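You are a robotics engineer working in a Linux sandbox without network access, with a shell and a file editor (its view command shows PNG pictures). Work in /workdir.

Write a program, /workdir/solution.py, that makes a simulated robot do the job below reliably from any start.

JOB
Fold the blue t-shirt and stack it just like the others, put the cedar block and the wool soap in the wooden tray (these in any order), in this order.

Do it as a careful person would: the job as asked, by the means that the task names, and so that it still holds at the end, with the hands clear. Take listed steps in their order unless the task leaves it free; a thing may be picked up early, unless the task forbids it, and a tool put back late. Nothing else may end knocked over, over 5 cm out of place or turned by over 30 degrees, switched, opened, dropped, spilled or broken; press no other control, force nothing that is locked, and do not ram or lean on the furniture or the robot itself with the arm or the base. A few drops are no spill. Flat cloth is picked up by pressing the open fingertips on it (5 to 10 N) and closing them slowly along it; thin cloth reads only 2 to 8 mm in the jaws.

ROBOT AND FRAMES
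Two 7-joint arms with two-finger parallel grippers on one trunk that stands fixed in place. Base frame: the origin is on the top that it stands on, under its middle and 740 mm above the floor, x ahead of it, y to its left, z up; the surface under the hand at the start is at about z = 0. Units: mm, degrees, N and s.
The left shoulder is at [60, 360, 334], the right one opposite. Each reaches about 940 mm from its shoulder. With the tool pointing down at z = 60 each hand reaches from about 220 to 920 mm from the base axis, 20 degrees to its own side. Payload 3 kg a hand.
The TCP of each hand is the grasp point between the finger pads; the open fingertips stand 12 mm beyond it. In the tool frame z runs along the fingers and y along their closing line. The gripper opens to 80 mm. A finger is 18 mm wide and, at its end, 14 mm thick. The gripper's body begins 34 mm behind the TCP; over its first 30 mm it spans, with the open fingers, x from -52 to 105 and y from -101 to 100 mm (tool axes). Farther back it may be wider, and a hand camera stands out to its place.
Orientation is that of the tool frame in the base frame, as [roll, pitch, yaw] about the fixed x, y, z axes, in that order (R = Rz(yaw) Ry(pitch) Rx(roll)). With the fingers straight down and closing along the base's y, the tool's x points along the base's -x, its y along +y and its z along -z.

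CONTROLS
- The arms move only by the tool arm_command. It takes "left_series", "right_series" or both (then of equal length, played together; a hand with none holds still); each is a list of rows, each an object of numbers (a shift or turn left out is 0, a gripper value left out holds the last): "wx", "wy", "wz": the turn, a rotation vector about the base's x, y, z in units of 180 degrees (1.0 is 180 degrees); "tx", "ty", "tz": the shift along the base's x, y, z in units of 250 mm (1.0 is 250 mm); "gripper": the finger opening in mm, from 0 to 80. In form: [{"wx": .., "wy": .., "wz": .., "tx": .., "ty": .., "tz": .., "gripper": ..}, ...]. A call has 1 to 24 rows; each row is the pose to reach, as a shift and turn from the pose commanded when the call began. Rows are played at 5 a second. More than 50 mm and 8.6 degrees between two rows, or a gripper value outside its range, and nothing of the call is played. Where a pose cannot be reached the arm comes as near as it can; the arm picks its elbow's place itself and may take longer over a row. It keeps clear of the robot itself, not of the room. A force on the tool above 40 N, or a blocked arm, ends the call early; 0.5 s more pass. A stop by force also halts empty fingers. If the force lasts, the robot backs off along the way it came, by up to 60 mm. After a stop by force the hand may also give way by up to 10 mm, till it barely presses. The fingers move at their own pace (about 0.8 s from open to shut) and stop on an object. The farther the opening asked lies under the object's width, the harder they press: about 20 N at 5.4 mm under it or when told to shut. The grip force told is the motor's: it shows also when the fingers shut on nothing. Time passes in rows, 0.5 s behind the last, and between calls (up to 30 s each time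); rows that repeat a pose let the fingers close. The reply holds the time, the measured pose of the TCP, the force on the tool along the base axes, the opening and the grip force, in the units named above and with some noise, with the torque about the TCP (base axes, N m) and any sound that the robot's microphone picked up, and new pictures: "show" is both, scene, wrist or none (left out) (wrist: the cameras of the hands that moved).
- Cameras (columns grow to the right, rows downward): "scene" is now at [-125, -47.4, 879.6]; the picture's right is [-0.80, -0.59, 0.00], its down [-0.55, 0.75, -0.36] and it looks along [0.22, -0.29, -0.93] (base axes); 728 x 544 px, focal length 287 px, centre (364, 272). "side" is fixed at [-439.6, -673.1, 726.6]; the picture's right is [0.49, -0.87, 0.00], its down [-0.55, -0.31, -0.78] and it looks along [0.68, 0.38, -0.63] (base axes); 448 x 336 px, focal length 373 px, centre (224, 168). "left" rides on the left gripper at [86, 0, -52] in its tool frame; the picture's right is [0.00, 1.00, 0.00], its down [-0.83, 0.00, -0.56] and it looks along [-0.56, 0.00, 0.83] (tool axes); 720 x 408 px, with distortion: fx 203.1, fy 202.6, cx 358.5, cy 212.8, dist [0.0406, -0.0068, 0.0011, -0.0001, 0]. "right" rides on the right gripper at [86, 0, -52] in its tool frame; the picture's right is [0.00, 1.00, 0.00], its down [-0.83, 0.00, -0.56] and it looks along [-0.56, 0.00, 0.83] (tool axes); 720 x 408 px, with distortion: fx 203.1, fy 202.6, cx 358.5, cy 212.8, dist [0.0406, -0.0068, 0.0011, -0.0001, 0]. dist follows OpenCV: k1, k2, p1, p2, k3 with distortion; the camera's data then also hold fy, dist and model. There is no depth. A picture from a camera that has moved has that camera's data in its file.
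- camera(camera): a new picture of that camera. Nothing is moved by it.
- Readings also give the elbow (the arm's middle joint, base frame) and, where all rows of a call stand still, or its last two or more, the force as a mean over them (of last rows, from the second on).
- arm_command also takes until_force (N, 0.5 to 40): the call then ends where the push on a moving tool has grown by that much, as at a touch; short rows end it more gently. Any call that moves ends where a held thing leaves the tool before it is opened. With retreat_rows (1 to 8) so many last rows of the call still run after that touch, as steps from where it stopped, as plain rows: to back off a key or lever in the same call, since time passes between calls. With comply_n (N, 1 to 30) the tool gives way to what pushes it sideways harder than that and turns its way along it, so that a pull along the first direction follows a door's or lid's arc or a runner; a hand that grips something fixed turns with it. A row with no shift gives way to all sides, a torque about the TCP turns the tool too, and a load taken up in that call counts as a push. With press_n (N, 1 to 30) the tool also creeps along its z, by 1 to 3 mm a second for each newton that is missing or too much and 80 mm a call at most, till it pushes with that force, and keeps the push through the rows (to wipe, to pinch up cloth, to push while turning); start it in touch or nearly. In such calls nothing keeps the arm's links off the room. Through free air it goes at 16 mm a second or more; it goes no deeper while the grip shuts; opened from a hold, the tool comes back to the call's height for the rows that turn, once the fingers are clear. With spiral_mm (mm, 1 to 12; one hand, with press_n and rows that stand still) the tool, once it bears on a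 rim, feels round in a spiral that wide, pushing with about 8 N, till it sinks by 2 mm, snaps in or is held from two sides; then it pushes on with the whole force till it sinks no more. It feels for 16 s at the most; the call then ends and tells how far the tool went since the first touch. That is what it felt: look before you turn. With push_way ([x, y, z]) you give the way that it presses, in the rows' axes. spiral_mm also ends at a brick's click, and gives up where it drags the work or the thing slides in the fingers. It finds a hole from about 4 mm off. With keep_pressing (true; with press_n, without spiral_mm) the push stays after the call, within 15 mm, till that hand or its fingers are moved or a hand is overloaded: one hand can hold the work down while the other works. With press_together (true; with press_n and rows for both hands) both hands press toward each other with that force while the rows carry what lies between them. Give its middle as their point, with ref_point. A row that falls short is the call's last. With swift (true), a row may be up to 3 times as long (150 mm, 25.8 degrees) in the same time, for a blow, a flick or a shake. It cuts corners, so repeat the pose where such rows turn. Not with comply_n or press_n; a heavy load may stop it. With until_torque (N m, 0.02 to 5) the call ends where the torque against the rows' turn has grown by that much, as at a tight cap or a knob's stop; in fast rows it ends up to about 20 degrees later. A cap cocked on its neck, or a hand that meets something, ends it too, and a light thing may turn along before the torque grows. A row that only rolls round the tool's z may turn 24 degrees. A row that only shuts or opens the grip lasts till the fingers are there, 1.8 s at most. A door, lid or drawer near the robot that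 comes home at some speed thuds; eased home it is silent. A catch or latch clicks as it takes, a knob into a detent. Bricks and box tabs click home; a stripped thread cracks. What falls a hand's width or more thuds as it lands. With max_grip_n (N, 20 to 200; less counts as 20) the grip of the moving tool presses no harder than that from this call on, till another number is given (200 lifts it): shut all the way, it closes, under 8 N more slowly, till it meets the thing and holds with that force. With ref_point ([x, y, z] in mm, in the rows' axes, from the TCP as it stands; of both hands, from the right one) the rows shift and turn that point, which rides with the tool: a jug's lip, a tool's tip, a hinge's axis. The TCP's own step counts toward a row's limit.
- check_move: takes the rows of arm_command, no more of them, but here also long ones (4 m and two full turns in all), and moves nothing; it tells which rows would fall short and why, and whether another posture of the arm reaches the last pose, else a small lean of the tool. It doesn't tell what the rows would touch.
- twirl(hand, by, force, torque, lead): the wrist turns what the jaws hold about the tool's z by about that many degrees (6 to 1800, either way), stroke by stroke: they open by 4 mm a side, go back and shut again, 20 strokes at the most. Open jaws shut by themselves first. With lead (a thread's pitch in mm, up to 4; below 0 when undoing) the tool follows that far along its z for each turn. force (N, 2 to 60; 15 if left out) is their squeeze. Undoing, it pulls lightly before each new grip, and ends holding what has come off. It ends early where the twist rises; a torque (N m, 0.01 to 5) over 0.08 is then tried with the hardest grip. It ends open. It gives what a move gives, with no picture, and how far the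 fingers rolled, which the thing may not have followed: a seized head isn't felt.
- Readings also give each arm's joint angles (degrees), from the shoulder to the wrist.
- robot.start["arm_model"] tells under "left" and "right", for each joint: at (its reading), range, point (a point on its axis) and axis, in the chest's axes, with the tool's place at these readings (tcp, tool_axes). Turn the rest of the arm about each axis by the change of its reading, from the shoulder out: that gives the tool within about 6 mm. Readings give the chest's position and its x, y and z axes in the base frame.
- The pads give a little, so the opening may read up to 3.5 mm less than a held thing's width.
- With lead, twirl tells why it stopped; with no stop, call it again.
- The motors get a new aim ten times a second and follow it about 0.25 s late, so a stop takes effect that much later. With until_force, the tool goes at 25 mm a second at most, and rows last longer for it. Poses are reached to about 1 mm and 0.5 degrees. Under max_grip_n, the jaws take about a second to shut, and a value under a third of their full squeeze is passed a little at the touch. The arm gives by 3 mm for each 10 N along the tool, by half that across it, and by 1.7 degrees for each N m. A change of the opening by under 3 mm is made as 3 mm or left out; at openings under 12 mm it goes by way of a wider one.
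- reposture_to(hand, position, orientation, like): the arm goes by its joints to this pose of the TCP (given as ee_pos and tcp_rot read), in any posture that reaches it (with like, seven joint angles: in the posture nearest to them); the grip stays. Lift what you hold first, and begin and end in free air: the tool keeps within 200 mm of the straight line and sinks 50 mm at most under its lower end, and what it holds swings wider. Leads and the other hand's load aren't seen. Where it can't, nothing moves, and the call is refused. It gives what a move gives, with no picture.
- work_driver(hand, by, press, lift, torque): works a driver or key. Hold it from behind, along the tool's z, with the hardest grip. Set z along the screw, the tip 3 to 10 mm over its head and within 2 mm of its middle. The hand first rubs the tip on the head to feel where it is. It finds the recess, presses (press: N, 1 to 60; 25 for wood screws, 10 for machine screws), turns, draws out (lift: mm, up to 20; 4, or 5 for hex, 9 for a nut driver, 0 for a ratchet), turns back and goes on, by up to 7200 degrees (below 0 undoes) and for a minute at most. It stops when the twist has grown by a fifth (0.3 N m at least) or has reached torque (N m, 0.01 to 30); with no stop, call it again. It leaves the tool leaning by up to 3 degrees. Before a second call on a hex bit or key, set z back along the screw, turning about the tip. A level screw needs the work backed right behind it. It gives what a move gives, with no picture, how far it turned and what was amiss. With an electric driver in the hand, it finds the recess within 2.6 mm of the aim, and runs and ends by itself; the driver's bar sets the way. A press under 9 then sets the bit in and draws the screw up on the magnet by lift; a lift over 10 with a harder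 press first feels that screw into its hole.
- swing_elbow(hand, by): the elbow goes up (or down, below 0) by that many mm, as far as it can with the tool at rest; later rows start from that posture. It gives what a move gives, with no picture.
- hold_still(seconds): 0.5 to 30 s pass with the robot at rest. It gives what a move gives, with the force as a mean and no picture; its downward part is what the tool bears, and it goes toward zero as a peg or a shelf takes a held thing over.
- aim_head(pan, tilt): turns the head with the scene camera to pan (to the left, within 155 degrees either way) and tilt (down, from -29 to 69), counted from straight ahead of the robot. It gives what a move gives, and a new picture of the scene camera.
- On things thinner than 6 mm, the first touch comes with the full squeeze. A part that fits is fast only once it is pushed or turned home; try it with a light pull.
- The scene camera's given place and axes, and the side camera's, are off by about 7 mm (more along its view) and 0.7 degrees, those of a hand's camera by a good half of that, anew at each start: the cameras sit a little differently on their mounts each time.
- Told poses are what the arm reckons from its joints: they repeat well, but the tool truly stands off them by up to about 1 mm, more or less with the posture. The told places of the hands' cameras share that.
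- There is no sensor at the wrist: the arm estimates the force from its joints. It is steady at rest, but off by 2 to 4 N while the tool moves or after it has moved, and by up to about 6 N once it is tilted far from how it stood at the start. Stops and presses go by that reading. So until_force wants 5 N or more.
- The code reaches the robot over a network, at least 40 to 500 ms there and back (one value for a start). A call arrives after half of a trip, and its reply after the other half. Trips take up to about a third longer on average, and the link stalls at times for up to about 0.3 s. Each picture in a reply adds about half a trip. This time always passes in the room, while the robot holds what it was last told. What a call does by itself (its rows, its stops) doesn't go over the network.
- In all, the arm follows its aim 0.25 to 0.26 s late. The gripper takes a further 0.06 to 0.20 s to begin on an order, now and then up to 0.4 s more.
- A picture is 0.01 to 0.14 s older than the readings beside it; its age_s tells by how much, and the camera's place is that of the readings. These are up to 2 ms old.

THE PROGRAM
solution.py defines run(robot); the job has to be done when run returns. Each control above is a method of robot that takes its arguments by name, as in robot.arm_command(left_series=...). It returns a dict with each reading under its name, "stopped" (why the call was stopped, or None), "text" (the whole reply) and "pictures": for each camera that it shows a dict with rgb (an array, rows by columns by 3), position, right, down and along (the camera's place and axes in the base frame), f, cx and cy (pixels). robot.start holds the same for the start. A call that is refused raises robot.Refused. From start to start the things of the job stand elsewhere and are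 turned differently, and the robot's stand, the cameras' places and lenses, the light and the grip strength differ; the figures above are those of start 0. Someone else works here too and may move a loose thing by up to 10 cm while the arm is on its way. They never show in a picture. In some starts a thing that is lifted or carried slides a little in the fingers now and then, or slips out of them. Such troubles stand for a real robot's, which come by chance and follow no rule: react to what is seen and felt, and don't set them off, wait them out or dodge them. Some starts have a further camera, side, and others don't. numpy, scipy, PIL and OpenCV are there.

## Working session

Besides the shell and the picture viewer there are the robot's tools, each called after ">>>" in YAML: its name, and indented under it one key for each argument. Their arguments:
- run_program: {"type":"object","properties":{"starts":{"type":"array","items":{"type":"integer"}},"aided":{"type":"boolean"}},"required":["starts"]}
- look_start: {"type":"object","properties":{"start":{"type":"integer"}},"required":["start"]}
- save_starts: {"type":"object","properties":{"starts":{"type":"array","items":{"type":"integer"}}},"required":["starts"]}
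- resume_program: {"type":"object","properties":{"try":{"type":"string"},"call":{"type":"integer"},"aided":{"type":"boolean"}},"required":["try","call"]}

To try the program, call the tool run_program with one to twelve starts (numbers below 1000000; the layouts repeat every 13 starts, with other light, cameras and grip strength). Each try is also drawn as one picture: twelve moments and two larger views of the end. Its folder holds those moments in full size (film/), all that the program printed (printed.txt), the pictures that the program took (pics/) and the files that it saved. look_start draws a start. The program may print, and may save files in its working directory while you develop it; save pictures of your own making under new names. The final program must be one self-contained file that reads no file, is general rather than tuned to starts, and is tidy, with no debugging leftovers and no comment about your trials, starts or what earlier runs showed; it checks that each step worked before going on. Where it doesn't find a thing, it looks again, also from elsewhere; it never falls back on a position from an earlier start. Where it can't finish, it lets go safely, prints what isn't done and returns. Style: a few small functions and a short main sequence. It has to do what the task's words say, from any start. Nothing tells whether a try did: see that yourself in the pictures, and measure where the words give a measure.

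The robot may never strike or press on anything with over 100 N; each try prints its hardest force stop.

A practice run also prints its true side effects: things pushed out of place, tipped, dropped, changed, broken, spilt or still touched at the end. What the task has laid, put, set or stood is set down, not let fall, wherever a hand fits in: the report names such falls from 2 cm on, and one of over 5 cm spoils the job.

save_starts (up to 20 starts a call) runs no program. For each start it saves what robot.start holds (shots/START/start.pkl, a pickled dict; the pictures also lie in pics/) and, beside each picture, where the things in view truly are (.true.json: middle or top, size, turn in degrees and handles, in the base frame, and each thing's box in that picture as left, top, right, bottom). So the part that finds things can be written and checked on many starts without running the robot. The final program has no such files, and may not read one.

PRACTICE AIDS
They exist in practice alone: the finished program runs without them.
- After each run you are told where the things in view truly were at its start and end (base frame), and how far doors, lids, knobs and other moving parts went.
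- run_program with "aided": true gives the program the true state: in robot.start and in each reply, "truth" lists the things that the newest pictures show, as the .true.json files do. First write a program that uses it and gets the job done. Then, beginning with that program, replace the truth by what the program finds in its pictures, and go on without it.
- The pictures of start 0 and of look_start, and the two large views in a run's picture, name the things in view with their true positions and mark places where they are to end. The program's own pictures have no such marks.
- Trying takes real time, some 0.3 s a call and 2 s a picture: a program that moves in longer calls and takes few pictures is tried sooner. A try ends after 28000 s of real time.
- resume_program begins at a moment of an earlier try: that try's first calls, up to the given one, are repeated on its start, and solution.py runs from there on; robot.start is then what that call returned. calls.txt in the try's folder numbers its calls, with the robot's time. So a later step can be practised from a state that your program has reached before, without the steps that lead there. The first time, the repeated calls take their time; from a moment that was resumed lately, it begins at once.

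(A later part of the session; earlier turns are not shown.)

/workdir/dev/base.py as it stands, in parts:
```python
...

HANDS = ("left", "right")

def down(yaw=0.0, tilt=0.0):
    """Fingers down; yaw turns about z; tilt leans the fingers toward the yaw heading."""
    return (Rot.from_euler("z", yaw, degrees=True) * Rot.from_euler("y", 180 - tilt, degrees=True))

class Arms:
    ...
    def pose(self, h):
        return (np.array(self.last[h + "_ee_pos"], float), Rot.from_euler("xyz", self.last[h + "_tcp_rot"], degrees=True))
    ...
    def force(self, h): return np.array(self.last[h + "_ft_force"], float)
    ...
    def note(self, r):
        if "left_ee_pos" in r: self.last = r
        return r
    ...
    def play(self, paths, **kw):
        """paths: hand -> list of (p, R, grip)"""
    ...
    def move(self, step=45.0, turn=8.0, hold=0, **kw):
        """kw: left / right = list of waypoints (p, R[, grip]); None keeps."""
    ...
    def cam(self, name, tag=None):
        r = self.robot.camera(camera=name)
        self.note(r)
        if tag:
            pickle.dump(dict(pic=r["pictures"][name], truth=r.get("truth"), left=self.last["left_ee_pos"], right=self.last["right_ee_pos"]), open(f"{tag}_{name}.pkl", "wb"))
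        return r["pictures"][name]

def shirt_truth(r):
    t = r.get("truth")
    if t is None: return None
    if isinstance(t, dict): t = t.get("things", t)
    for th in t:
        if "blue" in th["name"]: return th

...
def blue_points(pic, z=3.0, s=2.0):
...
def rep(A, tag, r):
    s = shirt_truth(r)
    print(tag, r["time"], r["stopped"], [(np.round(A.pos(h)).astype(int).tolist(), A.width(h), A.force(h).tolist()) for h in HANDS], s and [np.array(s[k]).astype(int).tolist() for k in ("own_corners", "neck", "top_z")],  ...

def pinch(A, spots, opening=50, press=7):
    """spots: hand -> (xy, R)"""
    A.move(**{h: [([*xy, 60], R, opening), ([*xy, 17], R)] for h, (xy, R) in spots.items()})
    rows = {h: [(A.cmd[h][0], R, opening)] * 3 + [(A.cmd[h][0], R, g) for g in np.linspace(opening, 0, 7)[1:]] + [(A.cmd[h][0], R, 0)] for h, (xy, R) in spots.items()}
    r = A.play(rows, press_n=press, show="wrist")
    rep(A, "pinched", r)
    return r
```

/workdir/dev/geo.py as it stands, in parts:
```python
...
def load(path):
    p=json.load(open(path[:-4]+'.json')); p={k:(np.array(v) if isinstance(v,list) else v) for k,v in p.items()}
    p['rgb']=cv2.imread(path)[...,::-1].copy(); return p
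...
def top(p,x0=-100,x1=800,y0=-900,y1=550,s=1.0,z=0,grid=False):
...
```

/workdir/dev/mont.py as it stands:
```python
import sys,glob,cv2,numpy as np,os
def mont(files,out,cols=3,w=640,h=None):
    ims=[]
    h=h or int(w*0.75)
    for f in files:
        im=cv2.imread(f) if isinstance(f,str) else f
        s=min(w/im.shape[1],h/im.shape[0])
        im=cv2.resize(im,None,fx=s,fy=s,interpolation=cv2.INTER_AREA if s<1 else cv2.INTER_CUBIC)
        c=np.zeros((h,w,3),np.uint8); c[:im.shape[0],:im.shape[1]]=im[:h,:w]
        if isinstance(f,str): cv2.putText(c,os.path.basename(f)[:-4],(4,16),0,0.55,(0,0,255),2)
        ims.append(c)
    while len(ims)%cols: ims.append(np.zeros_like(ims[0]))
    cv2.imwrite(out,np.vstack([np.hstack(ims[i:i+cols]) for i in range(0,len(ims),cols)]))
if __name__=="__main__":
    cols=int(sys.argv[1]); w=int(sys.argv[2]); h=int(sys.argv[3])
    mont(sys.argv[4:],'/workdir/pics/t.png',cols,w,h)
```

```bash
cd /workdir; python3 - <<'EOF'
s=open('dev/base.py').read()
s=s[:s.index('def pinch(')]
s=s.replace('HANDS = ("left", "right")','''HANDS = ("left", "right")
_log = open("log.txt", "w")
def print(*a):
    _log.write(" ".join(str(x) for x in a) + "\\n"); _log.flush()
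np.set_printoptions(precision=1, suppress=True, legacy="1.25")''')
s+='''
PARK = {"left": [430, 500, 300], "right": [430, -500, 300]}
def park(A, h):
    A.note(A.robot.reposture_to(hand=h, position=PARK[h], orientation=[180, 0, 180], like=[-15, -25, 0, 150, 0, 55, -15]))
    A.cmd[h] = A.pose(h)

def pinch(A, spots, opening=50, z=13.0, n=5):
    A.move(**{h: [([*xy, 60], R, opening), ([*xy, 22], R), ([*xy, z], R)] for h, (xy, R) in spots.items()}, hold=1)
    rows = {h: [(A.cmd[h][0], R, g) for g in np.linspace(opening, 0, n + 1)[1:]] for h, (xy, R) in spots.items()}
    r = A.play(rows)
    rep(A, "pinched", r)
    return r

def inward(P, tip, rad=35):
    near = P[np.linalg.norm(P - tip, axis=1) < rad].mean(0)
    d = (near - tip) / np.linalg.norm(near - tip)
    return d, math.degrees(math.atan2(d[1], d[0]))

def nearest_yaw(yaw, ref):
    return ref + (yaw - ref + 90) % 180 - 90
'''
open('dev/base.py','w').write(s)
EOF
cat > dev/e1.py <<'EOF'
def run(robot):
    A = Arms(robot)
    park(A, "right")
    r = robot.aim_head(pan=0, tilt=60)
    r = A.move(left=[([185, -140, 200], down(-60)), ([185, -140, 70], down(-60))])
    r = A.move(left=(None, None, 0))
    rep(A, "shut", r)
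    r = A.move(left=[([230, -130, 330], down(-50)), ([430, -130, 290], down(-20)), ([430, 150, 70], down(-20)), (None, None, 80), (None, None, 80), ([430, 350, 250], None)], show="scene")
    rep(A, "drag", r)
    P = blue_points(r["pictures"]["scene"])
    tip = P[P[:, 1] < P[:, 1].min() + 4].mean(0)
    d, yaw = inward(P, tip)
    print("tip", tip, yaw)
    yaw = nearest_yaw(yaw, 40)
    A.move(right=([*tip, 150], down(yaw)))
    pinch(A, {"right": (tip + 20 * d, down(yaw))})
    r = A.move(right=[([430, 0, 300], None), ([430, 100, 560], down(70))], show="scene")
    rep(A, "hang", r)
    r = A.move(right=[([430, 100, 500], None), ([430, -280, 80], down(90)), ([430, -330, 40], down(90))], show="scene")
    rep(A, "drag", r)
    P = blue_points(r["pictures"]["scene"])
    own = np.array(shirt_truth(r)["own_corners"])[:, :2]
    k = 2 + int(own[3, 1] > own[2, 1])
    tip = own[k]
    d, yaw = inward(P, tip, 45)
    print("tip", tip, yaw)
    yaw = nearest_yaw(yaw, -50)
    A.move(left=([400, 100, 330], down(0, -34)), show="wrist")
    A.move(left=([*tip, 150], down(yaw)))
    pinch(A, {"left": (tip + 12 * d, down(yaw))})
    L = 400
    r = A.move(left=[(A.cmd["left"][0] + [0, 0, 150], None), ([330, L / 2, 480], down(-90))], right=[([430, -300, 190], None), ([330, -L / 2, 480], down(90))], show="scene")
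    rep(A, "lifted", r)
    for k in range(10):
        L += 15
        r = A.move(left=([330, L / 2, 480], down(-90)), right=([330, -L / 2, 480], down(90)), hold=1)
        rep(A, "stretch", r)
        if A.force("right")[1] - A.force("left")[1] > 10: break
    A.cam("scene"); A.cam("side")
    L -= 15
    r = A.move(left=[([260, L / 2, 400], None), ([640, L / 2, 25], None)], right=[([260, -L / 2, 400], None), ([640, -L / 2, 25], None)], show="scene")
    rep(A, "laid", r)
    r = A.move(left=[(None, None, 50), (None, None, 50), ([620, L / 2 + 30, 100], None), ([450, 450, 300], down(0))], right=[(None, None, 50), (None, None, 50), ([620, -L / 2 - 30, 100], None), ([450, -450, 300], down(0))], show="scene")
    rep(A, "free", r)
    A.move(left=([480, 0, 380], down(0, -34), 80), show="wrist")
EOF
cat dev/base.py dev/e1.py > solution.py
```

```text
(no output)
```

>>> run_program:
  starts: [5,2,9,7]
  aided: true

```text
start 5: the program ran to its end; ended at 76 s after 23 calls; force stops 0; side effects: none; picture: runs/008_start5/film.png
truly, at the start (base frame, mm): blue tie-dyed t-shirt middle [172.0, -134.0, 32.0], its own corners (two of the hem, then the upper outer ends) [[251.0, -129.0, 1.0], [179.0, -139.0, 1.0], [123.0, -36.0, 1.0], [227.0, -211.0, 1.0]], the middle of its top edge [88.0, -112.0, 5.0], 21% lying open; cedar block middle [296.0, -481.0, 10.0], turned -96.0 degrees; market tray top [106.0, -631.0, 6.0], turned -89.0 degrees; wool soap middle [400.0, -459.0, 10.0], turned -89.0 degrees; folded teal t-shirt middle [102.0, -595.0, 37.0], turned -89.0 degrees; folded purple t-shirt middle [110.0, -593.0, 16.0], turned -90.0 degrees; wooden tray middle [106.0, -631.0, 11.0], turned -89.0 degrees
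truly, at the end (base frame, mm): blue tie-dyed t-shirt middle [603.0, 50.0, 11.0], its own corners (two of the hem, then the upper outer ends) [[533.0, 258.0, 3.0], [513.0, 92.0, 10.0], [653.0, -217.0, 18.0], [633.0, 193.0, 14.0]], the middle of its top edge [515.0, -18.0, 3.0], 41% lying open; cedar block middle [296.0, -481.0, 10.0], turned -96.0 degrees; market tray top [106.0, -631.0, 6.0], turned -89.0 degrees; wool soap middle [400.0, -459.0, 10.0], turned -89.0 degrees

start 2: the program ran to its end; ended at 68 s after 27 calls; force stops 0; side effects: none; picture: runs/008_start2/film.png
truly, at the start (base frame, mm): blue tie-dyed t-shirt middle [172.0, -134.0, 32.0], its own corners (two of the hem, then the upper outer ends) [[251.0, -129.0, 1.0], [179.0, -139.0, 1.0], [123.0, -36.0, 1.0], [227.0, -211.0, 1.0]], the middle of its top edge [88.0, -112.0, 5.0], 21% lying open; cedar block middle [311.0, -460.0, 10.0], turned -95.0 degrees; market tray top [115.0, -647.0, 6.0], turned -95.0 degrees; wool soap middle [369.0, -469.0, 10.0], turned -97.0 degrees
truly, at the end (base frame, mm): blue tie-dyed t-shirt middle [618.0, 65.0, 14.0], its own corners (two of the hem, then the upper outer ends) [[610.0, 296.0, 2.0], [588.0, 109.0, 15.0], [617.0, -199.0, 7.0], [638.0, 224.0, 18.0]], the middle of its top edge [548.0, 0.0, 4.0], 34% lying open; cedar block middle [311.0, -460.0, 10.0], turned -95.0 degrees; market tray top [115.0, -647.0, 6.0], turned -95.0 degrees; wool soap middle [369.0, -469.0, 10.0], turned -97.0 degrees

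start 9: the program ran to its end; ended at 77 s after 26 calls; force stops 0; side effects: none; picture: runs/008_start9/film.png
truly, at the start (base frame, mm): blue tie-dyed t-shirt middle [172.0, -134.0, 32.0], its own corners (two of the hem, then the upper outer ends) [[251.0, -129.0, 1.0], [179.0, -139.0, 1.0], [123.0, -36.0, 1.0], [227.0, -211.0, 1.0]], the middle of its top edge [88.0, -112.0, 5.0], 21% lying open; cedar block middle [289.0, -445.0, 10.0], turned -101.0 degrees; wool soap middle [377.0, -483.0, 10.0], turned -63.0 degrees; folded teal t-shirt middle [103.0, -596.0, 37.0], turned -90.0 degrees; folded purple t-shirt middle [111.0, -595.0, 16.0], turned -91.0 degrees; wooden tray middle [107.0, -632.0, 11.0], turned -90.0 degrees
truly, at the end (base frame, mm): blue tie-dyed t-shirt middle [560.0, 57.0, 7.0], its own corners (two of the hem, then the upper outer ends) [[373.0, 211.0, 2.0], [360.0, -90.0, 7.0], [645.0, -183.0, 1.0], [654.0, 246.0, 14.0]], the middle of its top edge [561.0, 33.0, 2.0], 69% lying open; cedar block middle [289.0, -445.0, 10.0], turned -101.0 degrees; market tray top [107.0, -632.0, 6.0], turned -90.0 degrees; wool soap middle [377.0, -483.0, 10.0], turned -63.0 degrees

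start 7: the program ran to its end; ended at 68 s after 25 calls; force stops 0; side effects: none; picture: runs/008_start7/film.png
truly, at the start (base frame, mm): blue tie-dyed t-shirt middle [172.0, -134.0, 32.0], its own corners (two of the hem, then the upper outer ends) [[251.0, -129.0, 1.0], [179.0, -139.0, 1.0], [123.0, -36.0, 1.0], [227.0, -211.0, 1.0]], the middle of its top edge [88.0, -112.0, 5.0], 21% lying open; cedar block middle [311.0, -452.0, 10.0], turned -83.0 degrees; market tray top [119.0, -647.0, 6.0], turned -88.0 degrees; wool soap middle [376.0, -474.0, 10.0], turned -95.0 degrees; folded teal t-shirt middle [114.0, -611.0, 37.0], turned -88.0 degrees; folded purple t-shirt middle [124.0, -608.0, 16.0], turned -89.0 degrees; wooden tray middle [119.0, -647.0, 11.0], turned -88.0 degrees
truly, at the end (base frame, mm): blue tie-dyed t-shirt middle [609.0, 82.0, 12.0], its own corners (two of the hem, then the upper outer ends) [[548.0, 288.0, 2.0], [547.0, 123.0, 13.0], [635.0, -175.0, 18.0], [637.0, 231.0, 9.0]], the middle of its top edge [520.0, 20.0, 2.0], 40% lying open; cedar block middle [311.0, -452.0, 10.0], turned -83.0 degrees; market tray top [119.0, -647.0, 6.0], turned -88.0 degrees; wool soap middle [376.0, -474.0, 10.0], turned -95.0 degrees
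```

```bash
cd /workdir; ls runs/008_start5; for s in 5 2 9 7; do echo == $s; cut -c1-250 runs/008_start$s/log.txt; done
```

```text
calls.txt
film
film.png
log.txt
pics
printed.txt
solution.py
== 5
shut 10.6 None [([185, -140, 70], 3.8, [0.5, -1.0, 3.5]), ([430, -500, 300], 80.2, [0.8, 0.0, 0.2])] [[[251, -129, 2], [178, -137, 1], [123, -36, 1], [227, -211, 1]], [87, -112, 5], 94] 0.2
drag 18.1 None [([430, 350, 250], 80.2, [-1.4, -0.6, 0.8]), ([430, -500, 300], 80.2, [0.7, 1.4, 1.3])] [[[414, 37, 2], [373, 3, 2], [457, -103, 5], [447, 17, 1]], [460, -35, 2], 57] 0.27
tip [458.3 -94.6] 93.33308968585655
pinched 35.3 None [([430, 350, 250], 80.2, [-1.5, -0.2, 1.4]), ([456, -75, 14], 4.2, [-0.6, 0.6, 0.9])] [[[414, 37, 2], [373, 3, 2], [457, -103, 5], [447, 16, 1]], [464, -35, 2], 57] 0.26
hang 38.8 None [([430, 350, 250], 80.2, [-1.2, -0.4, 1.2]), ([430, 99, 560], 4.2, [0.6, 0.6, 0.8])] [[[412, 172, 104], [380, 155, 260], [418, 75, 552], [446, 90, 130]], [358, 116, 366], 578] 0.11
drag 42.9 None [([430, 350, 250], 80.2, [-0.7, -0.8, 1.6]), ([430, -331, 40], 4.2, [0.9, 1.1, 0.6])] [[[403, 155, 2], [358, -32, 2], [427, -357, 31], [466, 42, 1]], [355, -165, 2], 59] 0.4
tip [466.  42.] 56.55483457908642
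pinched 58.4 None [([474, 51, 16], 5.3, [1.8, -1.8, 9.8]), ([430, -330, 40], 4.2, [-0.4, 1.3, 1.0])] [[[421, 146, 12], [358, -32, 1], [427, -357, 32], [466, 40, 1]], [355, -165, 2], 60] 0.38
lifted 61.8 None [([330, 200, 480], 5.3, [-0.3, -1.8, -0.4]), ([329, -200, 480], 4.2, [0.6, -1.2, -0.4])] [[[323, 229, 364], [278, 93, 363], [326, -227, 472], [329, 185, 465]], [285, -20, 351], 499] 0.24
stretch 62.8 None [([330, 207, 480], 4.9, [-0.5, -4.1, 0.8]), ([329, -208, 480], 4.2, [-0.8, 1.0, 0.7])] [[[317, 237, 365], [275, 92, 371], [327, -235, 472], [329, 192, 465]], [283, -21, 359], 498] 0.24
stretch 63.9 None [([330, 214, 480], 5.3, [1.5, -5.8, 1.6]), ([329, -215, 480], 4.2, [-0.4, 5.1, 1.2])] [[[314, 244, 365], [276, 93, 376], [327, -242, 472], [329, 199, 465]], [285, -20, 365], 498] 0.23
laid 68.0 None [([640, 207, 25], 5.3, [0.2, -3.6, 2.6]), ([640, -208, 26], 4.2, [-0.6, 2.3, 0.3])] [[[550, 253, 8], [519, 93, 21], [637, -234, 18], [640, 193, 11]], [519, -20, 12], 43] 0.37
free 72.5 None [([450, 450, 300], 50.5, [1.6, -1.5, 2.7]), ([449, -450, 300], 50.2, [0.7, -0.4, 1.0])] [[[533, 258, 3], [513, 92, 10], [653, -217, 18], [633, 193, 14]], [515, -18, 3], 34] 0.41
== 2
shut 9.1 None [([185, -140, 70], 3.8, [0.6, -1.0, 1.0]), ([430, -500, 300], 80.0, [-1.2, 1.6, -0.8])] [[[252, -129, 2], [178, -137, 1], [123, -36, 1], [227, -211, 1]], [87, -112, 5], 95] 0.2
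drag 17.2 None [([431, 349, 250], 80.0, [1.1, -0.3, 0.4]), ([430, -500, 300], 80.0, [-0.7, 1.8, -1.6])] [[[411, 51, 1], [361, 15, 2], [454, -105, 6], [447, 4, 1]], [461, -43, 8], 61] 0.27
tip [ 456.  -104.8] 102.25073766299181
pinched 30.7 None [([431, 349, 250], 80.0, [1.2, -0.4, 0.3]), ([452, -85, 14], 3.2, [0.8, 0.5, 0.7])] [[[411, 51, 1], [361, 15, 2], [456, -104, 5], [447, 3, 1]], [462, -43, 7], 61] 0.26
hang 34.1 None [([431, 349, 250], 80.0, [1.1, -0.4, 0.6]), ([430, 99, 560], 3.2, [-0.3, 0.4, -2.3])] [[[436, 168, 89], [409, 91, 242], [423, 81, 552], [439, 98, 116]], [379, 145, 348], 578] 0.11
drag 38.1 None [([431, 349, 250], 80.0, [1.1, -0.1, 0.4]), ([430, -331, 40], 3.2, [-1.0, 0.9, -1.0])] [[[426, 158, 2], [419, -37, 5], [430, -350, 32], [444, 81, 1]], [394, -148, 2], 57] 0.44
tip [444.  81.] 72.97435915060943
pinched 48.5 None [([449, 92, 16], 6.4, [1.1, -0.8, 9.0]), ([430, -330, 40], 3.2, [-0.9, 0.0, -1.2])] [[[427, 152, 2], [418, -36, 5], [430, -349, 32], [444, 77, 3]], [394, -147, 2], 57] 0.41
lifted 51.5 None [([330, 200, 480], 6.1, [0.5, -0.7, -0.5]), ([330, -200, 480], 3.2, [0.1, 0.8, -1.5])] [[[309, 261, 446], [311, 95, 400], [330, -219, 472], [330, 184, 467]], [273, -13, 352], 498] 0.28
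stretch 52.5 None [([330, 208, 480], 6.1, [1.1, -1.3, 0.1]), ([330, -207, 481], 3.2, [-1.3, 1.4, -1.7])] [[[309, 268, 445], [313, 97, 405], [330, -227, 472], [330, 192, 467]], [280, -13, 357], 498] 0.29
stretch 53.6 None [([330, 215, 480], 6.1, [1.6, -1.6, 0.3]), ([330, -215, 480], 3.2, [-0.4, 2.1, -1.4])] [[[308, 273, 442], [312, 97, 409], [330, -234, 472], [330, 199, 467]], [281, -13, 365], 497] 0.27
stretch 54.6 None [([330, 223, 480], 6.1, [1.2, -2.0, 0.6]), ([330, -222, 480], 3.2, [1.0, 3.2, -2.3])] [[[308, 280, 441], [311, 97, 415], [330, -241, 472], [330, 207, 466]], [283, -13, 374], 496] 0.27
stretch 55.5 None [([330, 230, 480], 6.1, [1.5, -2.9, 0.2]), ([330, -229, 480], 3.2, [1.0, 2.2, -2.0])] [[[309, 287, 441], [312, 98, 420], [330, -249, 471], [330, 214, 467]], [285, -12, 384], 496] 0.25
stretch 56.5 None [([330, 237, 480], 6.1, [1.0, -4.1, 0.4]), ([330, -237, 480], 3.2, [0.7, 4.0, -2.1])] [[[309, 293, 439], [311, 100, 427], [330, -256, 472], [330, 221, 467]], [285, -11, 394], 496] 0.24
stretch 57.5 None [([330, 244, 480], 6.1, [0.8, -6.0, 1.1]), ([330, -244, 480], 3.2, [1.3, 4.9, -2.3])] [[[308, 297, 438], [309, 101, 435], [330, -263, 472], [329, 228, 467]], [286, -11, 405], 497] 0.24
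laid 61.3 None [([640, 237, 26], 6.4, [0.3, -2.5, -0.1]), ([640, -237, 26], 3.2, [0.4, 2.6, 1.4])] [[[609, 294, 2], [590, 100, 18], [641, -256, 18], [640, 220, 14]], [552, -11, 9], 45] 0.32
free 65.5 None [([449, 451, 300], 49.9, [0.6, -1.1, 0.9]), ([450, -450, 300], 49.6, [-0.3, 1.0, -2.0])] [[[610, 296, 2], [588, 109, 15], [617, -199, 7], [638, 224, 18]], [548, 0, 4], 39] 0.34
== 9
shut 10.1 None [([185, -140, 70], 3.8, [-0.4, -0.4, 0.0]), ([430, -500, 300], 80.0, [0.7, 2.0, 1.3])] [[[251, -129, 2], [178, -137, 1], [123, -36, 1], [227, -211, 1]], [87, -112, 5], 94] 0.2
drag 18.2 None [([430, 350, 250], 80.0, [0.8, -0.5, 0.5]), ([430, -500, 300], 80.0, [1.6, 1.4, 1.0])] [[[410, 44, 2], [349, -10, 3], [450, -106, 6], [447, 6, 1]], [460, -44, 6], 58] 0.27
tip [ 487.  -118.8] 94.74507351618196
pinched 31.8 None [([430, 350, 249], 80.0, [0.6, 1.2, -0.1]), ([485, -98, 15], 1.8, [0.6, 2.4, 5.1])] [[[410, 44, 2], [349, -10, 3], [477, -100, 0], [447, 6, 1]], [465, -44, 5], 58] 0.27
hang 35.5 None [([430, 350, 249], 80.0, [-0.6, 0.5, 0.4]), ([429, 99, 560], 1.8, [2.0, 2.1, -0.1])] [[[399, 135, 46], [475, 113, 199], [440, 96, 537], [504, 146, 80]], [417, 76, 302], 551] 0.12
drag 40.2 None [([430, 350, 249], 80.0, [-1.2, -2.1, 0.4]), ([429, -330, 40], 1.8, [2.2, 2.3, 2.4])] [[[390, 102, 2], [466, -1, 8], [426, -320, 11], [497, 107, 1]], [466, -122, 2], 49] 0.39
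tip [497. 107.] -73.58261063312887
pinched 51.5 None [([501, 94, 16], 4.4, [-2.6, -0.9, 8.3]), ([429, -330, 40], 1.8, [2.1, 2.3, 3.3])] [[[390, 102, 2], [470, 1, 6], [424, -320, 13], [498, 104, 13]], [466, -121, 2], 45] 0.39
lifted 55.2 None [([330, 200, 479], 4.3, [0.6, -0.7, -0.2]), ([329, -200, 480], 1.8, [3.0, 1.2, -0.8])] [[[319, 223, 184], [324, -70, 139], [334, -196, 452], [329, 211, 476]], [349, 27, 338], 491] 0.19
stretch 56.8 None [([330, 207, 479], 4.3, [0.4, -0.6, -1.8]), ([329, -208, 480], 1.8, [2.3, 2.3, 1.0])] [[[330, 220, 184], [341, -73, 146], [334, -203, 452], [328, 218, 476]], [347, 27, 347], 491] 0.17
stretch 58.2 None [([329, 214, 480], 4.3, [-0.8, -2.2, -0.6]), ([329, -215, 480], 1.8, [2.0, 2.5, 0.8])] [[[322, 217, 186], [339, -76, 154], [333, -208, 452], [329, 225, 476]], [347, 27, 355], 491] 0.16
stretch 59.6 None [([329, 222, 479], 4.3, [-0.5, -1.0, 1.0]), ([329, -222, 480], 1.8, [2.8, 2.3, 1.7])] [[[320, 213, 188], [340, -78, 163], [333, -212, 453], [328, 232, 476]], [347, 26, 366], 491] 0.16
stretch 60.9 None [([329, 229, 480], 4.3, [0.7, -3.0, 0.6]), ([329, -230, 480], 1.8, [2.7, 4.7, 2.0])] [[[321, 208, 192], [342, -80, 173], [333, -218, 457], [328, 240, 477]], [346, 25, 378], 492] 0.15
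stretch 62.2 None [([330, 237, 480], 4.3, [0.1, -4.5, 0.5]), ([329, -237, 480], 1.8, [3.0, 6.0, 1.0])] [[[322, 204, 194], [346, -83, 181], [333, -222, 460], [328, 247, 477]], [344, 24, 388], 491] 0.15
laid 67.6 None [([640, 230, 25], 4.4, [-1.4, -1.5, 1.4]), ([639, -230, 26], 1.8, [1.7, 3.1, 2.2])] [[[379, 213, 2], [352, -89, 7], [636, -216, 5], [640, 240, 23]], [564, 24, 2], 38] 0.68
free 72.7 None [([450, 450, 300], 49.4, [0.7, -1.2, -0.9]), ([449, -450, 300], 49.9, [3.3, 1.3, 0.6])] [[[373, 211, 2], [360, -90, 7], [645, -183, 1], [654, 246, 14]], [561, 33, 2], 29] 0.69
== 7
shut 10.4 None [([185, -140, 70], 4.2, [-0.1, 0.7, -0.5]), ([430, -500, 300], 80.1, [-1.6, 1.1, 0.8])] [[[251, -129, 2], [178, -137, 1], [123, -36, 1], [227, -211, 1]], [87, -112, 5], 95] 0.2
drag 17.9 None [([430, 350, 250], 79.6, [-0.5, 1.3, -0.1]), ([430, -500, 300], 80.1, [-0.9, 1.3, 0.1])] [[[415, 53, 2], [359, 1, 2], [426, -98, 2], [451, 18, 1]], [459, -35, 8], 62] 0.27
tip [ 421.3 -110.7] 88.33424533791808
pinched 25.8 None [([430, 350, 250], 79.6, [-1.2, 0.8, -0.7]), ([422, -90, 14], 3.5, [-2.5, 0.0, -0.3])] [[[415, 53, 2], [359, 1, 2], [421, -97, 5], [451, 18, 1]], [459, -35, 8], 61] 0.27
hang 29.2 None [([430, 350, 250], 79.6, [-1.6, 1.5, -0.9]), ([430, 100, 561], 3.5, [-0.7, -0.5, 0.1])] [[[388, 172, 89], [417, 134, 237], [427, 95, 553], [474, 101, 109]], [366, 112, 340], 573] 0.1
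drag 33.3 None [([430, 350, 250], 79.6, [-1.0, 0.3, 0.4]), ([430, -330, 40], 3.5, [-1.6, -0.1, 1.7])] [[[400, 152, 2], [406, -26, 6], [429, -336, 32], [479, 76, 1]], [396, -149, 2], 52] 0.4
tip [479.  76.] -122.67888935063714
pinched 48.2 None [([475, 64, 18], 6.8, [0.6, -1.5, 11.1]), ([430, -330, 40], 3.5, [-1.1, 1.1, 1.9])] [[[411, 147, 3], [406, -25, 6], [429, -335, 32], [479, 71, 1]], [396, -149, 2], 52] 0.36
lifted 51.6 None [([330, 199, 480], 6.6, [-0.6, -0.5, -1.4]), ([329, -200, 480], 3.5, [-0.8, -0.1, -1.0])] [[[336, 246, 370], [296, 112, 395], [328, -205, 472], [329, 207, 462]], [282, 5, 350], 491] 0.25
stretch 52.8 None [([330, 206, 480], 6.6, [-1.2, -1.2, -0.5]), ([330, -207, 480], 3.5, [-2.7, 1.4, -0.1])] [[[334, 252, 370], [291, 112, 396], [329, -213, 472], [329, 214, 462]], [276, 6, 358], 491] 0.25
stretch 53.8 None [([330, 214, 480], 6.6, [-0.7, -2.2, 0.4]), ([330, -214, 480], 3.5, [-3.0, 2.4, 0.0])] [[[324, 258, 368], [288, 112, 399], [329, -220, 472], [329, 221, 462]], [276, 7, 366], 491] 0.24
stretch 54.8 None [([330, 222, 480], 6.6, [-1.9, -3.8, -0.5]), ([330, -222, 480], 3.5, [-2.5, 3.1, -0.6])] [[[321, 265, 369], [283, 111, 409], [329, -227, 472], [329, 229, 463]], [282, 7, 374], 491] 0.23
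stretch 55.9 None [([330, 229, 480], 6.6, [-1.1, -6.6, -1.2]), ([330, -229, 480], 3.5, [-3.1, 6.0, -0.4])] [[[320, 269, 368], [280, 111, 418], [329, -234, 472], [329, 236, 462]], [283, 7, 383], 494] 0.23
laid 59.9 None [([640, 221, 26], 6.6, [-2.0, -2.0, 0.8]), ([640, -221, 26], 3.5, [-1.1, 3.3, -1.3])] [[[554, 279, 5], [554, 114, 29], [639, -226, 18], [639, 229, 8]], [532, 9, 18], 48] 0.37
free 64.4 None [([450, 450, 300], 50.2, [-1.3, -0.6, -0.1]), ([450, -450, 301], 49.5, [-1.5, -0.3, 1.0])] [[[548, 288, 2], [547, 123, 13], [635, -175, 18], [637, 231, 9]], [520, 20, 2], 47] 0.4
```

```bash
cd /workdir; cat runs/008_start5/calls.txt | tr '\n' ';'; echo; ls runs/008_start9/pics/*.png | xargs -n1 basename | tr '\n' ' '; cd dev; python3 -c "
from geo import *
import glob
rows=[]
for s in (5,2,9,7):
    L=sorted(glob.glob(f'../runs/008_start{s}/pics/*_left.png'))[1:]
    S=sorted(glob.glob(f'../runs/008_start{s}/pics/*_scene.png'))
    rows.append(np.hstack([top(load(f),200,760,-400,400,s=1.6,grid=False) for f in [S[2],L[0],S[-1],L[-1]]]))
cv2.imwrite('../pics/t.png',np.vstack(rows)[...,::-1])
"
```

```text
1 2.7 s reposture_to;2 4.3 s aim_head;3 7.4 s arm_command;4 10.6 s arm_command;5 16.8 s arm_command;6 18.1 s arm_command;7 21.6 s arm_command;8 23.4 s arm_command;9 35.3 s arm_command;10 38.8 s arm_command;11 42.9 s arm_command;12 45.0 s arm_command;13 48.9 s arm_command;14 50.7 s arm_command;15 58.4 s arm_command;16 61.8 s arm_command;17 62.8 s arm_command;18 63.9 s arm_command;19 64.0 s camera;20 64.2 s camera;21 68.0 s arm_command;22 72.5 s arm_command;23 75.6 s arm_command;
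000_left.png 000_right.png 000_scene.png 000_side.png 002_scene.png 006_scene.png 007_scene.png 013_scene.png 014_scene.png 015_left.png 021_scene.png 028_scene.png 029_side.png 030_scene.png 031_scene.png 032_left.png 
```

View /workdir/pics/t.png

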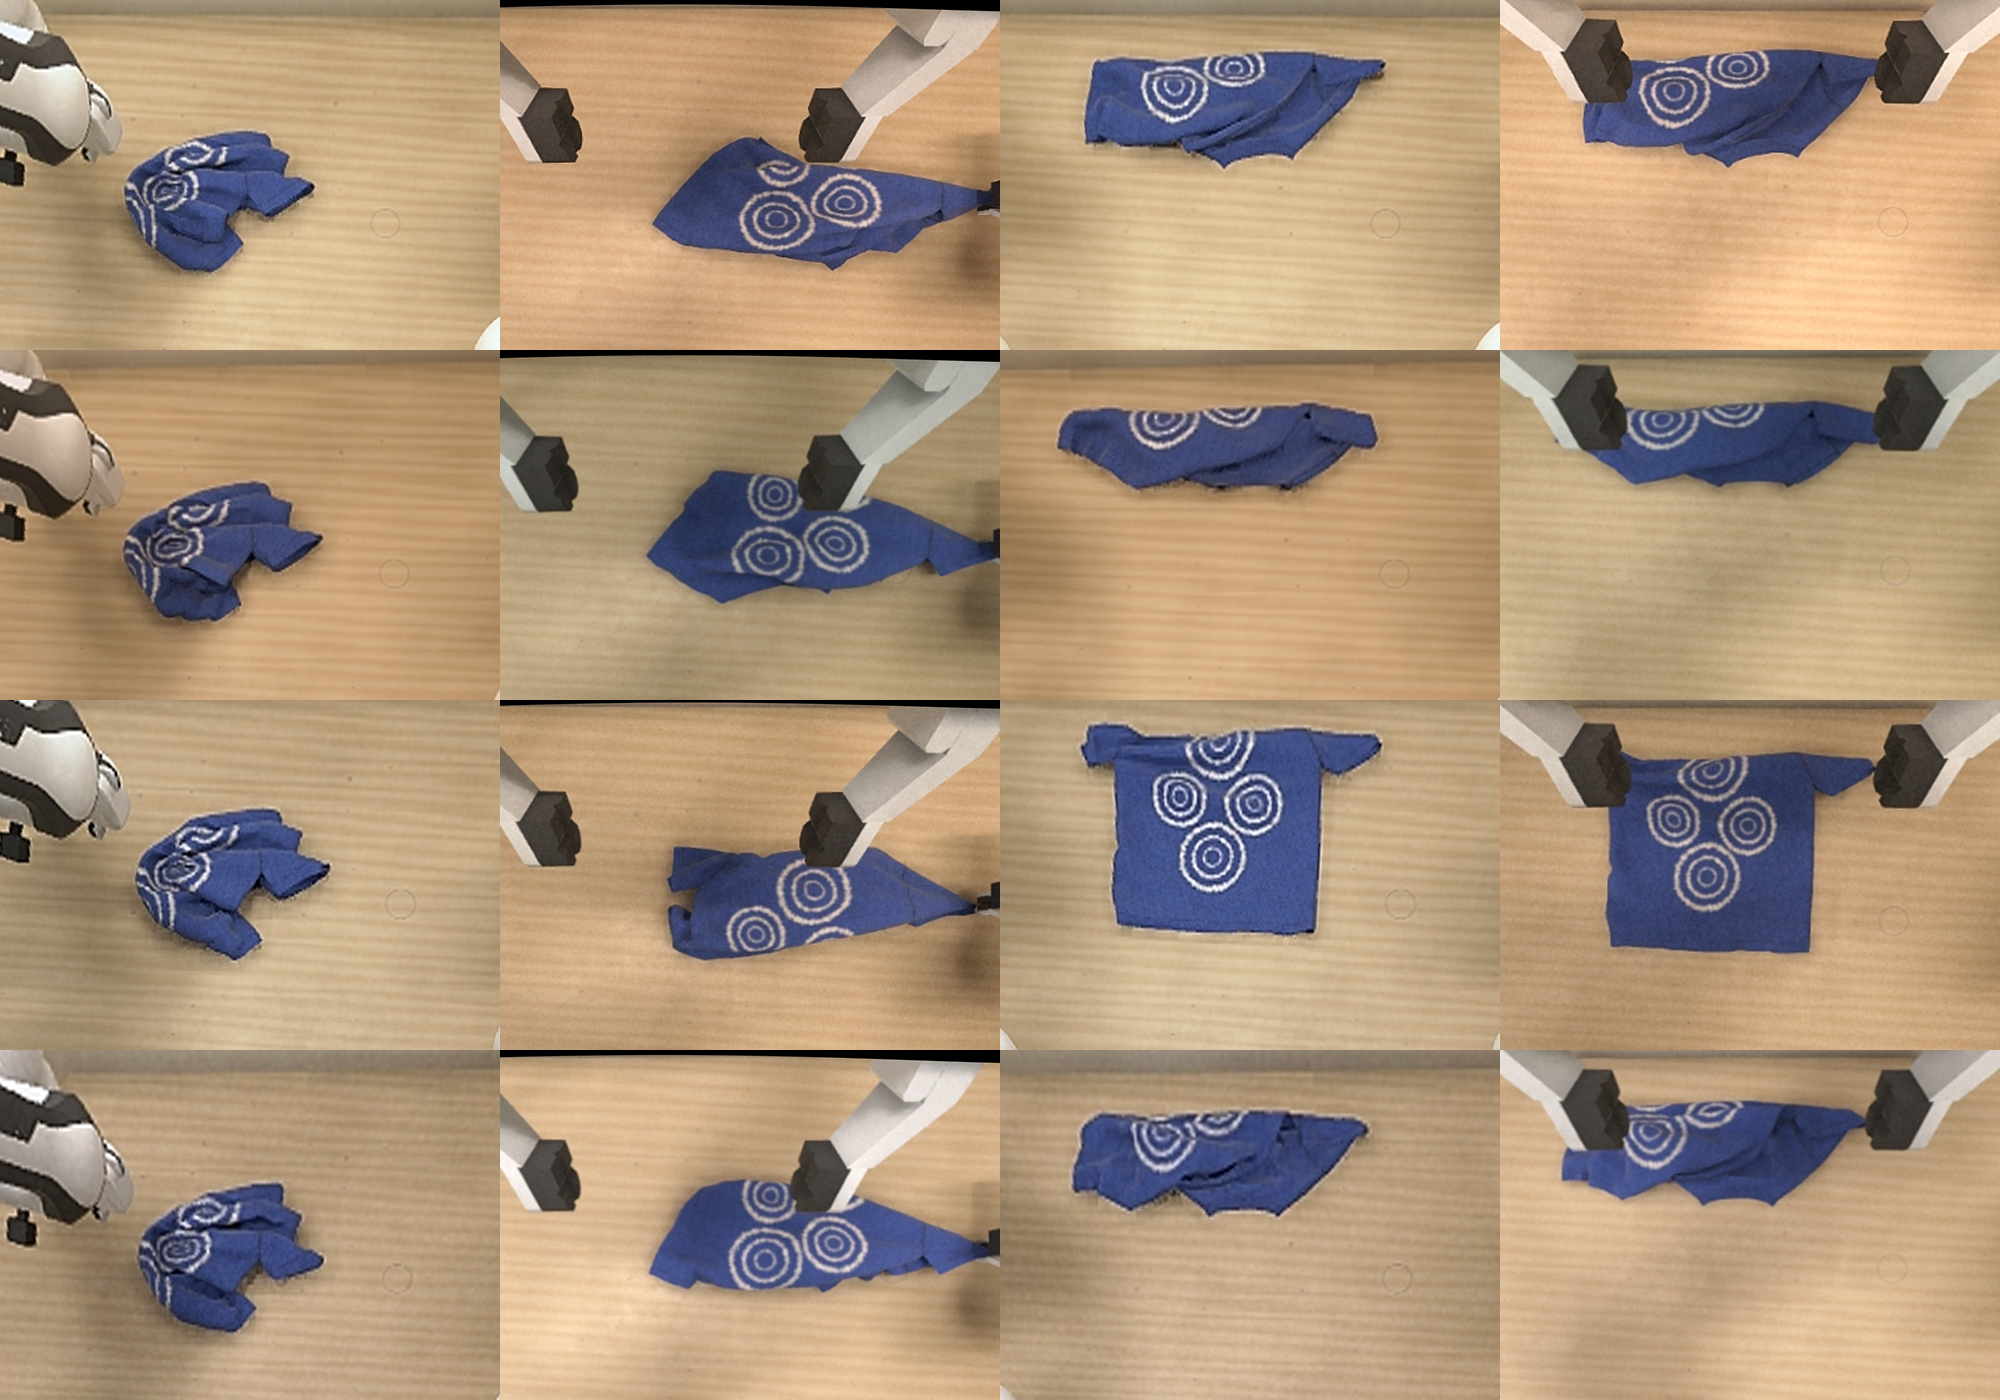

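```bash
cd /workdir; python3 - <<'EOF'
s=open('dev/base.py').read()
a=s.index('def pinch('); b=s.index('def inward(')
s=s[:a]+'''def pinch(A, spots, opening=50, z=13.0, show=None):
    A.move(**{h: [([*xy, 60], R, opening), ([*xy, 22], R), ([*xy, z], R)] for h, (xy, R) in spots.items()}, hold=1)
    r = A.play({h: [(A.cmd[h][0], R, 0)] for h, (xy, R) in spots.items()}, **({"show": show} if show else {}))
    rep(A, "pinched", r)
    return r

'''+s[b:]
open('dev/base.py','w').write(s)
EOF
cat > dev/e1.py <<'EOF'
def run(robot):
    A = Arms(robot)
    r = A.move(left=([380, 250, 200], down(-80)), right=([380, -200, 200], down(80)))
    own = np.array(shirt_truth(r)["own_corners"])[:, :2]
    a, b = own[0] + [12, -15], own[1] + [12, 15]
    pinch(A, {"left": (a, down(-90)), "right": (b, down(90))}, opening=44, z=14, show="wrist")
    L = np.linalg.norm(a - b)
    r = A.move(left=[([*a, 100], None), ([400, L / 2, 400], None), ([210, L / 2, 500], None)], right=[([*b, 100], None), ([400, -L / 2, 400], None), ([210, -L / 2, 500], None)], hold=3)
    rep(A, "lifted", r)
    for k in range(3):
        L += 10
        r = A.move(left=([210, L / 2, 500], None), right=([210, -L / 2, 500], None), hold=1)
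        rep(A, "stretch", r)
        if A.force("right")[1] - A.force("left")[1] > 7: break
    A.cam("scene"); A.cam("side")
    L -= 10
    r = A.move(left=[([210, L / 2, 440], None), ([580, L / 2, 60], None), ([625, L / 2, 22], None)], right=[([210, -L / 2, 440], None), ([580, -L / 2, 60], None), ([625, -L / 2, 22], None)], show="scene")
    rep(A, "laid", r)
    r = A.move(left=[(None, None, 40), ([632, L / 2 + 30, 60], None), ([450, 450, 300], down(0))], right=[(None, None, 40), ([632, -L / 2 - 30, 60], None), ([450, -450, 300], down(0))], show="scene")
    rep(A, "free", r)
    A.move(left=([560, 0, 400], down(0, -34), 80), show="wrist")
EOF
cat dev/base.py dev/e1.py > solution.py
```

```text
(no output)
```

>>> resume_program:
  try: "008_start9"
  call: 26
  aided: true

```text
start 9: the program ran to its end; ended at 114 s after 12 calls; force stops 0; side effects: none; picture: runs/009_start9/film.png
truly, at the start (base frame, mm): blue tie-dyed t-shirt middle [172.0, -134.0, 32.0], its own corners (two of the hem, then the upper outer ends) [[251.0, -129.0, 1.0], [179.0, -139.0, 1.0], [123.0, -36.0, 1.0], [227.0, -211.0, 1.0]], the middle of its top edge [88.0, -112.0, 5.0], 21% lying open; cedar block middle [289.0, -445.0, 10.0], turned -101.0 degrees; wool soap middle [377.0, -483.0, 10.0], turned -63.0 degrees; folded teal t-shirt middle [103.0, -596.0, 37.0], turned -90.0 degrees; folded purple t-shirt middle [111.0, -595.0, 16.0], turned -91.0 degrees; wooden tray middle [107.0, -632.0, 11.0], turned -90.0 degrees
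truly, at the end (base frame, mm): blue tie-dyed t-shirt middle [439.0, -4.0, 5.0], its own corners (two of the hem, then the upper outer ends) [[644.0, 148.0, 20.0], [650.0, -144.0, 19.0], [320.0, -227.0, 8.0], [385.0, 178.0, 4.0]], the middle of its top edge [236.0, -9.0, 3.0], 90% lying open; cedar block middle [289.0, -445.0, 10.0], turned -101.0 degrees; market tray top [107.0, -632.0, 6.0], turned -90.0 degrees; wool soap middle [377.0, -483.0, 10.0], turned -63.0 degrees
```

```bash
cd /workdir; d=$(ls -d runs/009*); echo $d; cut -c1-250 $d/log.txt; tail -12 $d/calls.txt | tr '\n' ';'; python3 dev/mont.py 3 660 440 $(ls $d/pics/*.png | tail -n 7)
```

```text
runs/009_start9
pinched 85.3 None [([385, 195, 15], 3.7, [1.8, -2.6, 0.9]), ([372, -75, 15], 3.2, [4.1, 0.5, 6.4])] [[[374, 212, 3], [372, -84, 8], [646, -184, 1], [648, 247, 13]], [560, 33, 2], 26] 0.69
lifted 90.0 None [([210, 135, 500], 3.7, [-1.2, 0.6, -0.4]), ([210, -135, 500], 3.2, [2.9, 0.5, 0.7])] [[[201, 154, 489], [209, -144, 492], [229, -187, 153], [266, 156, 188]], [222, -7, 85], 509] 0.17
stretch 91.4 None [([210, 139, 500], 3.7, [0.8, 1.3, 0.3]), ([210, -141, 499], 3.2, [2.4, 3.0, 0.0])] [[[201, 158, 489], [209, -150, 492], [203, -188, 154], [242, 168, 186]], [204, -7, 86], 506] 0.14
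stretch 92.7 None [([210, 144, 500], 3.7, [1.3, -1.8, 0.4]), ([210, -146, 500], 3.2, [2.0, 2.7, 1.1])] [[[201, 163, 489], [209, -154, 493], [202, -191, 155], [231, 167, 184]], [193, -7, 88], 505] 0.13
stretch 94.1 None [([210, 150, 499], 3.7, [0.3, -4.4, -1.2]), ([210, -150, 499], 3.2, [2.0, 4.7, -0.1])] [[[200, 168, 489], [209, -159, 492], [202, -189, 156], [223, 169, 182]], [189, -8, 89], 504] 0.12
laid 100.3 None [([625, 144, 22], 3.7, [-0.6, -0.9, -0.1]), ([625, -146, 22], 3.2, [0.4, 1.4, 1.8])] [[[618, 163, 12], [625, -154, 15], [320, -227, 8], [385, 178, 4]], [236, -9, 3], 28] 0.83
free 109.6 None [([449, 450, 300], 39.7, [-0.4, -1.5, -1.2]), ([450, -450, 299], 40.2, [3.8, 1.2, 1.4])] [[[644, 148, 20], [650, -144, 19], [320, -227, 8], [385, 178, 4]], [236, -9, 3], 25] 0.9
27 81.2 s arm_command;28 83.7 s arm_command;29 85.3 s arm_command;30 90.0 s arm_command;31 91.4 s arm_command;32 92.7 s arm_command;33 94.1 s arm_command;34 94.6 s camera;35 95.3 s camera;36 100.3 s arm_command;37 109.6 s arm_command;38 113.1 s arm_command;
```

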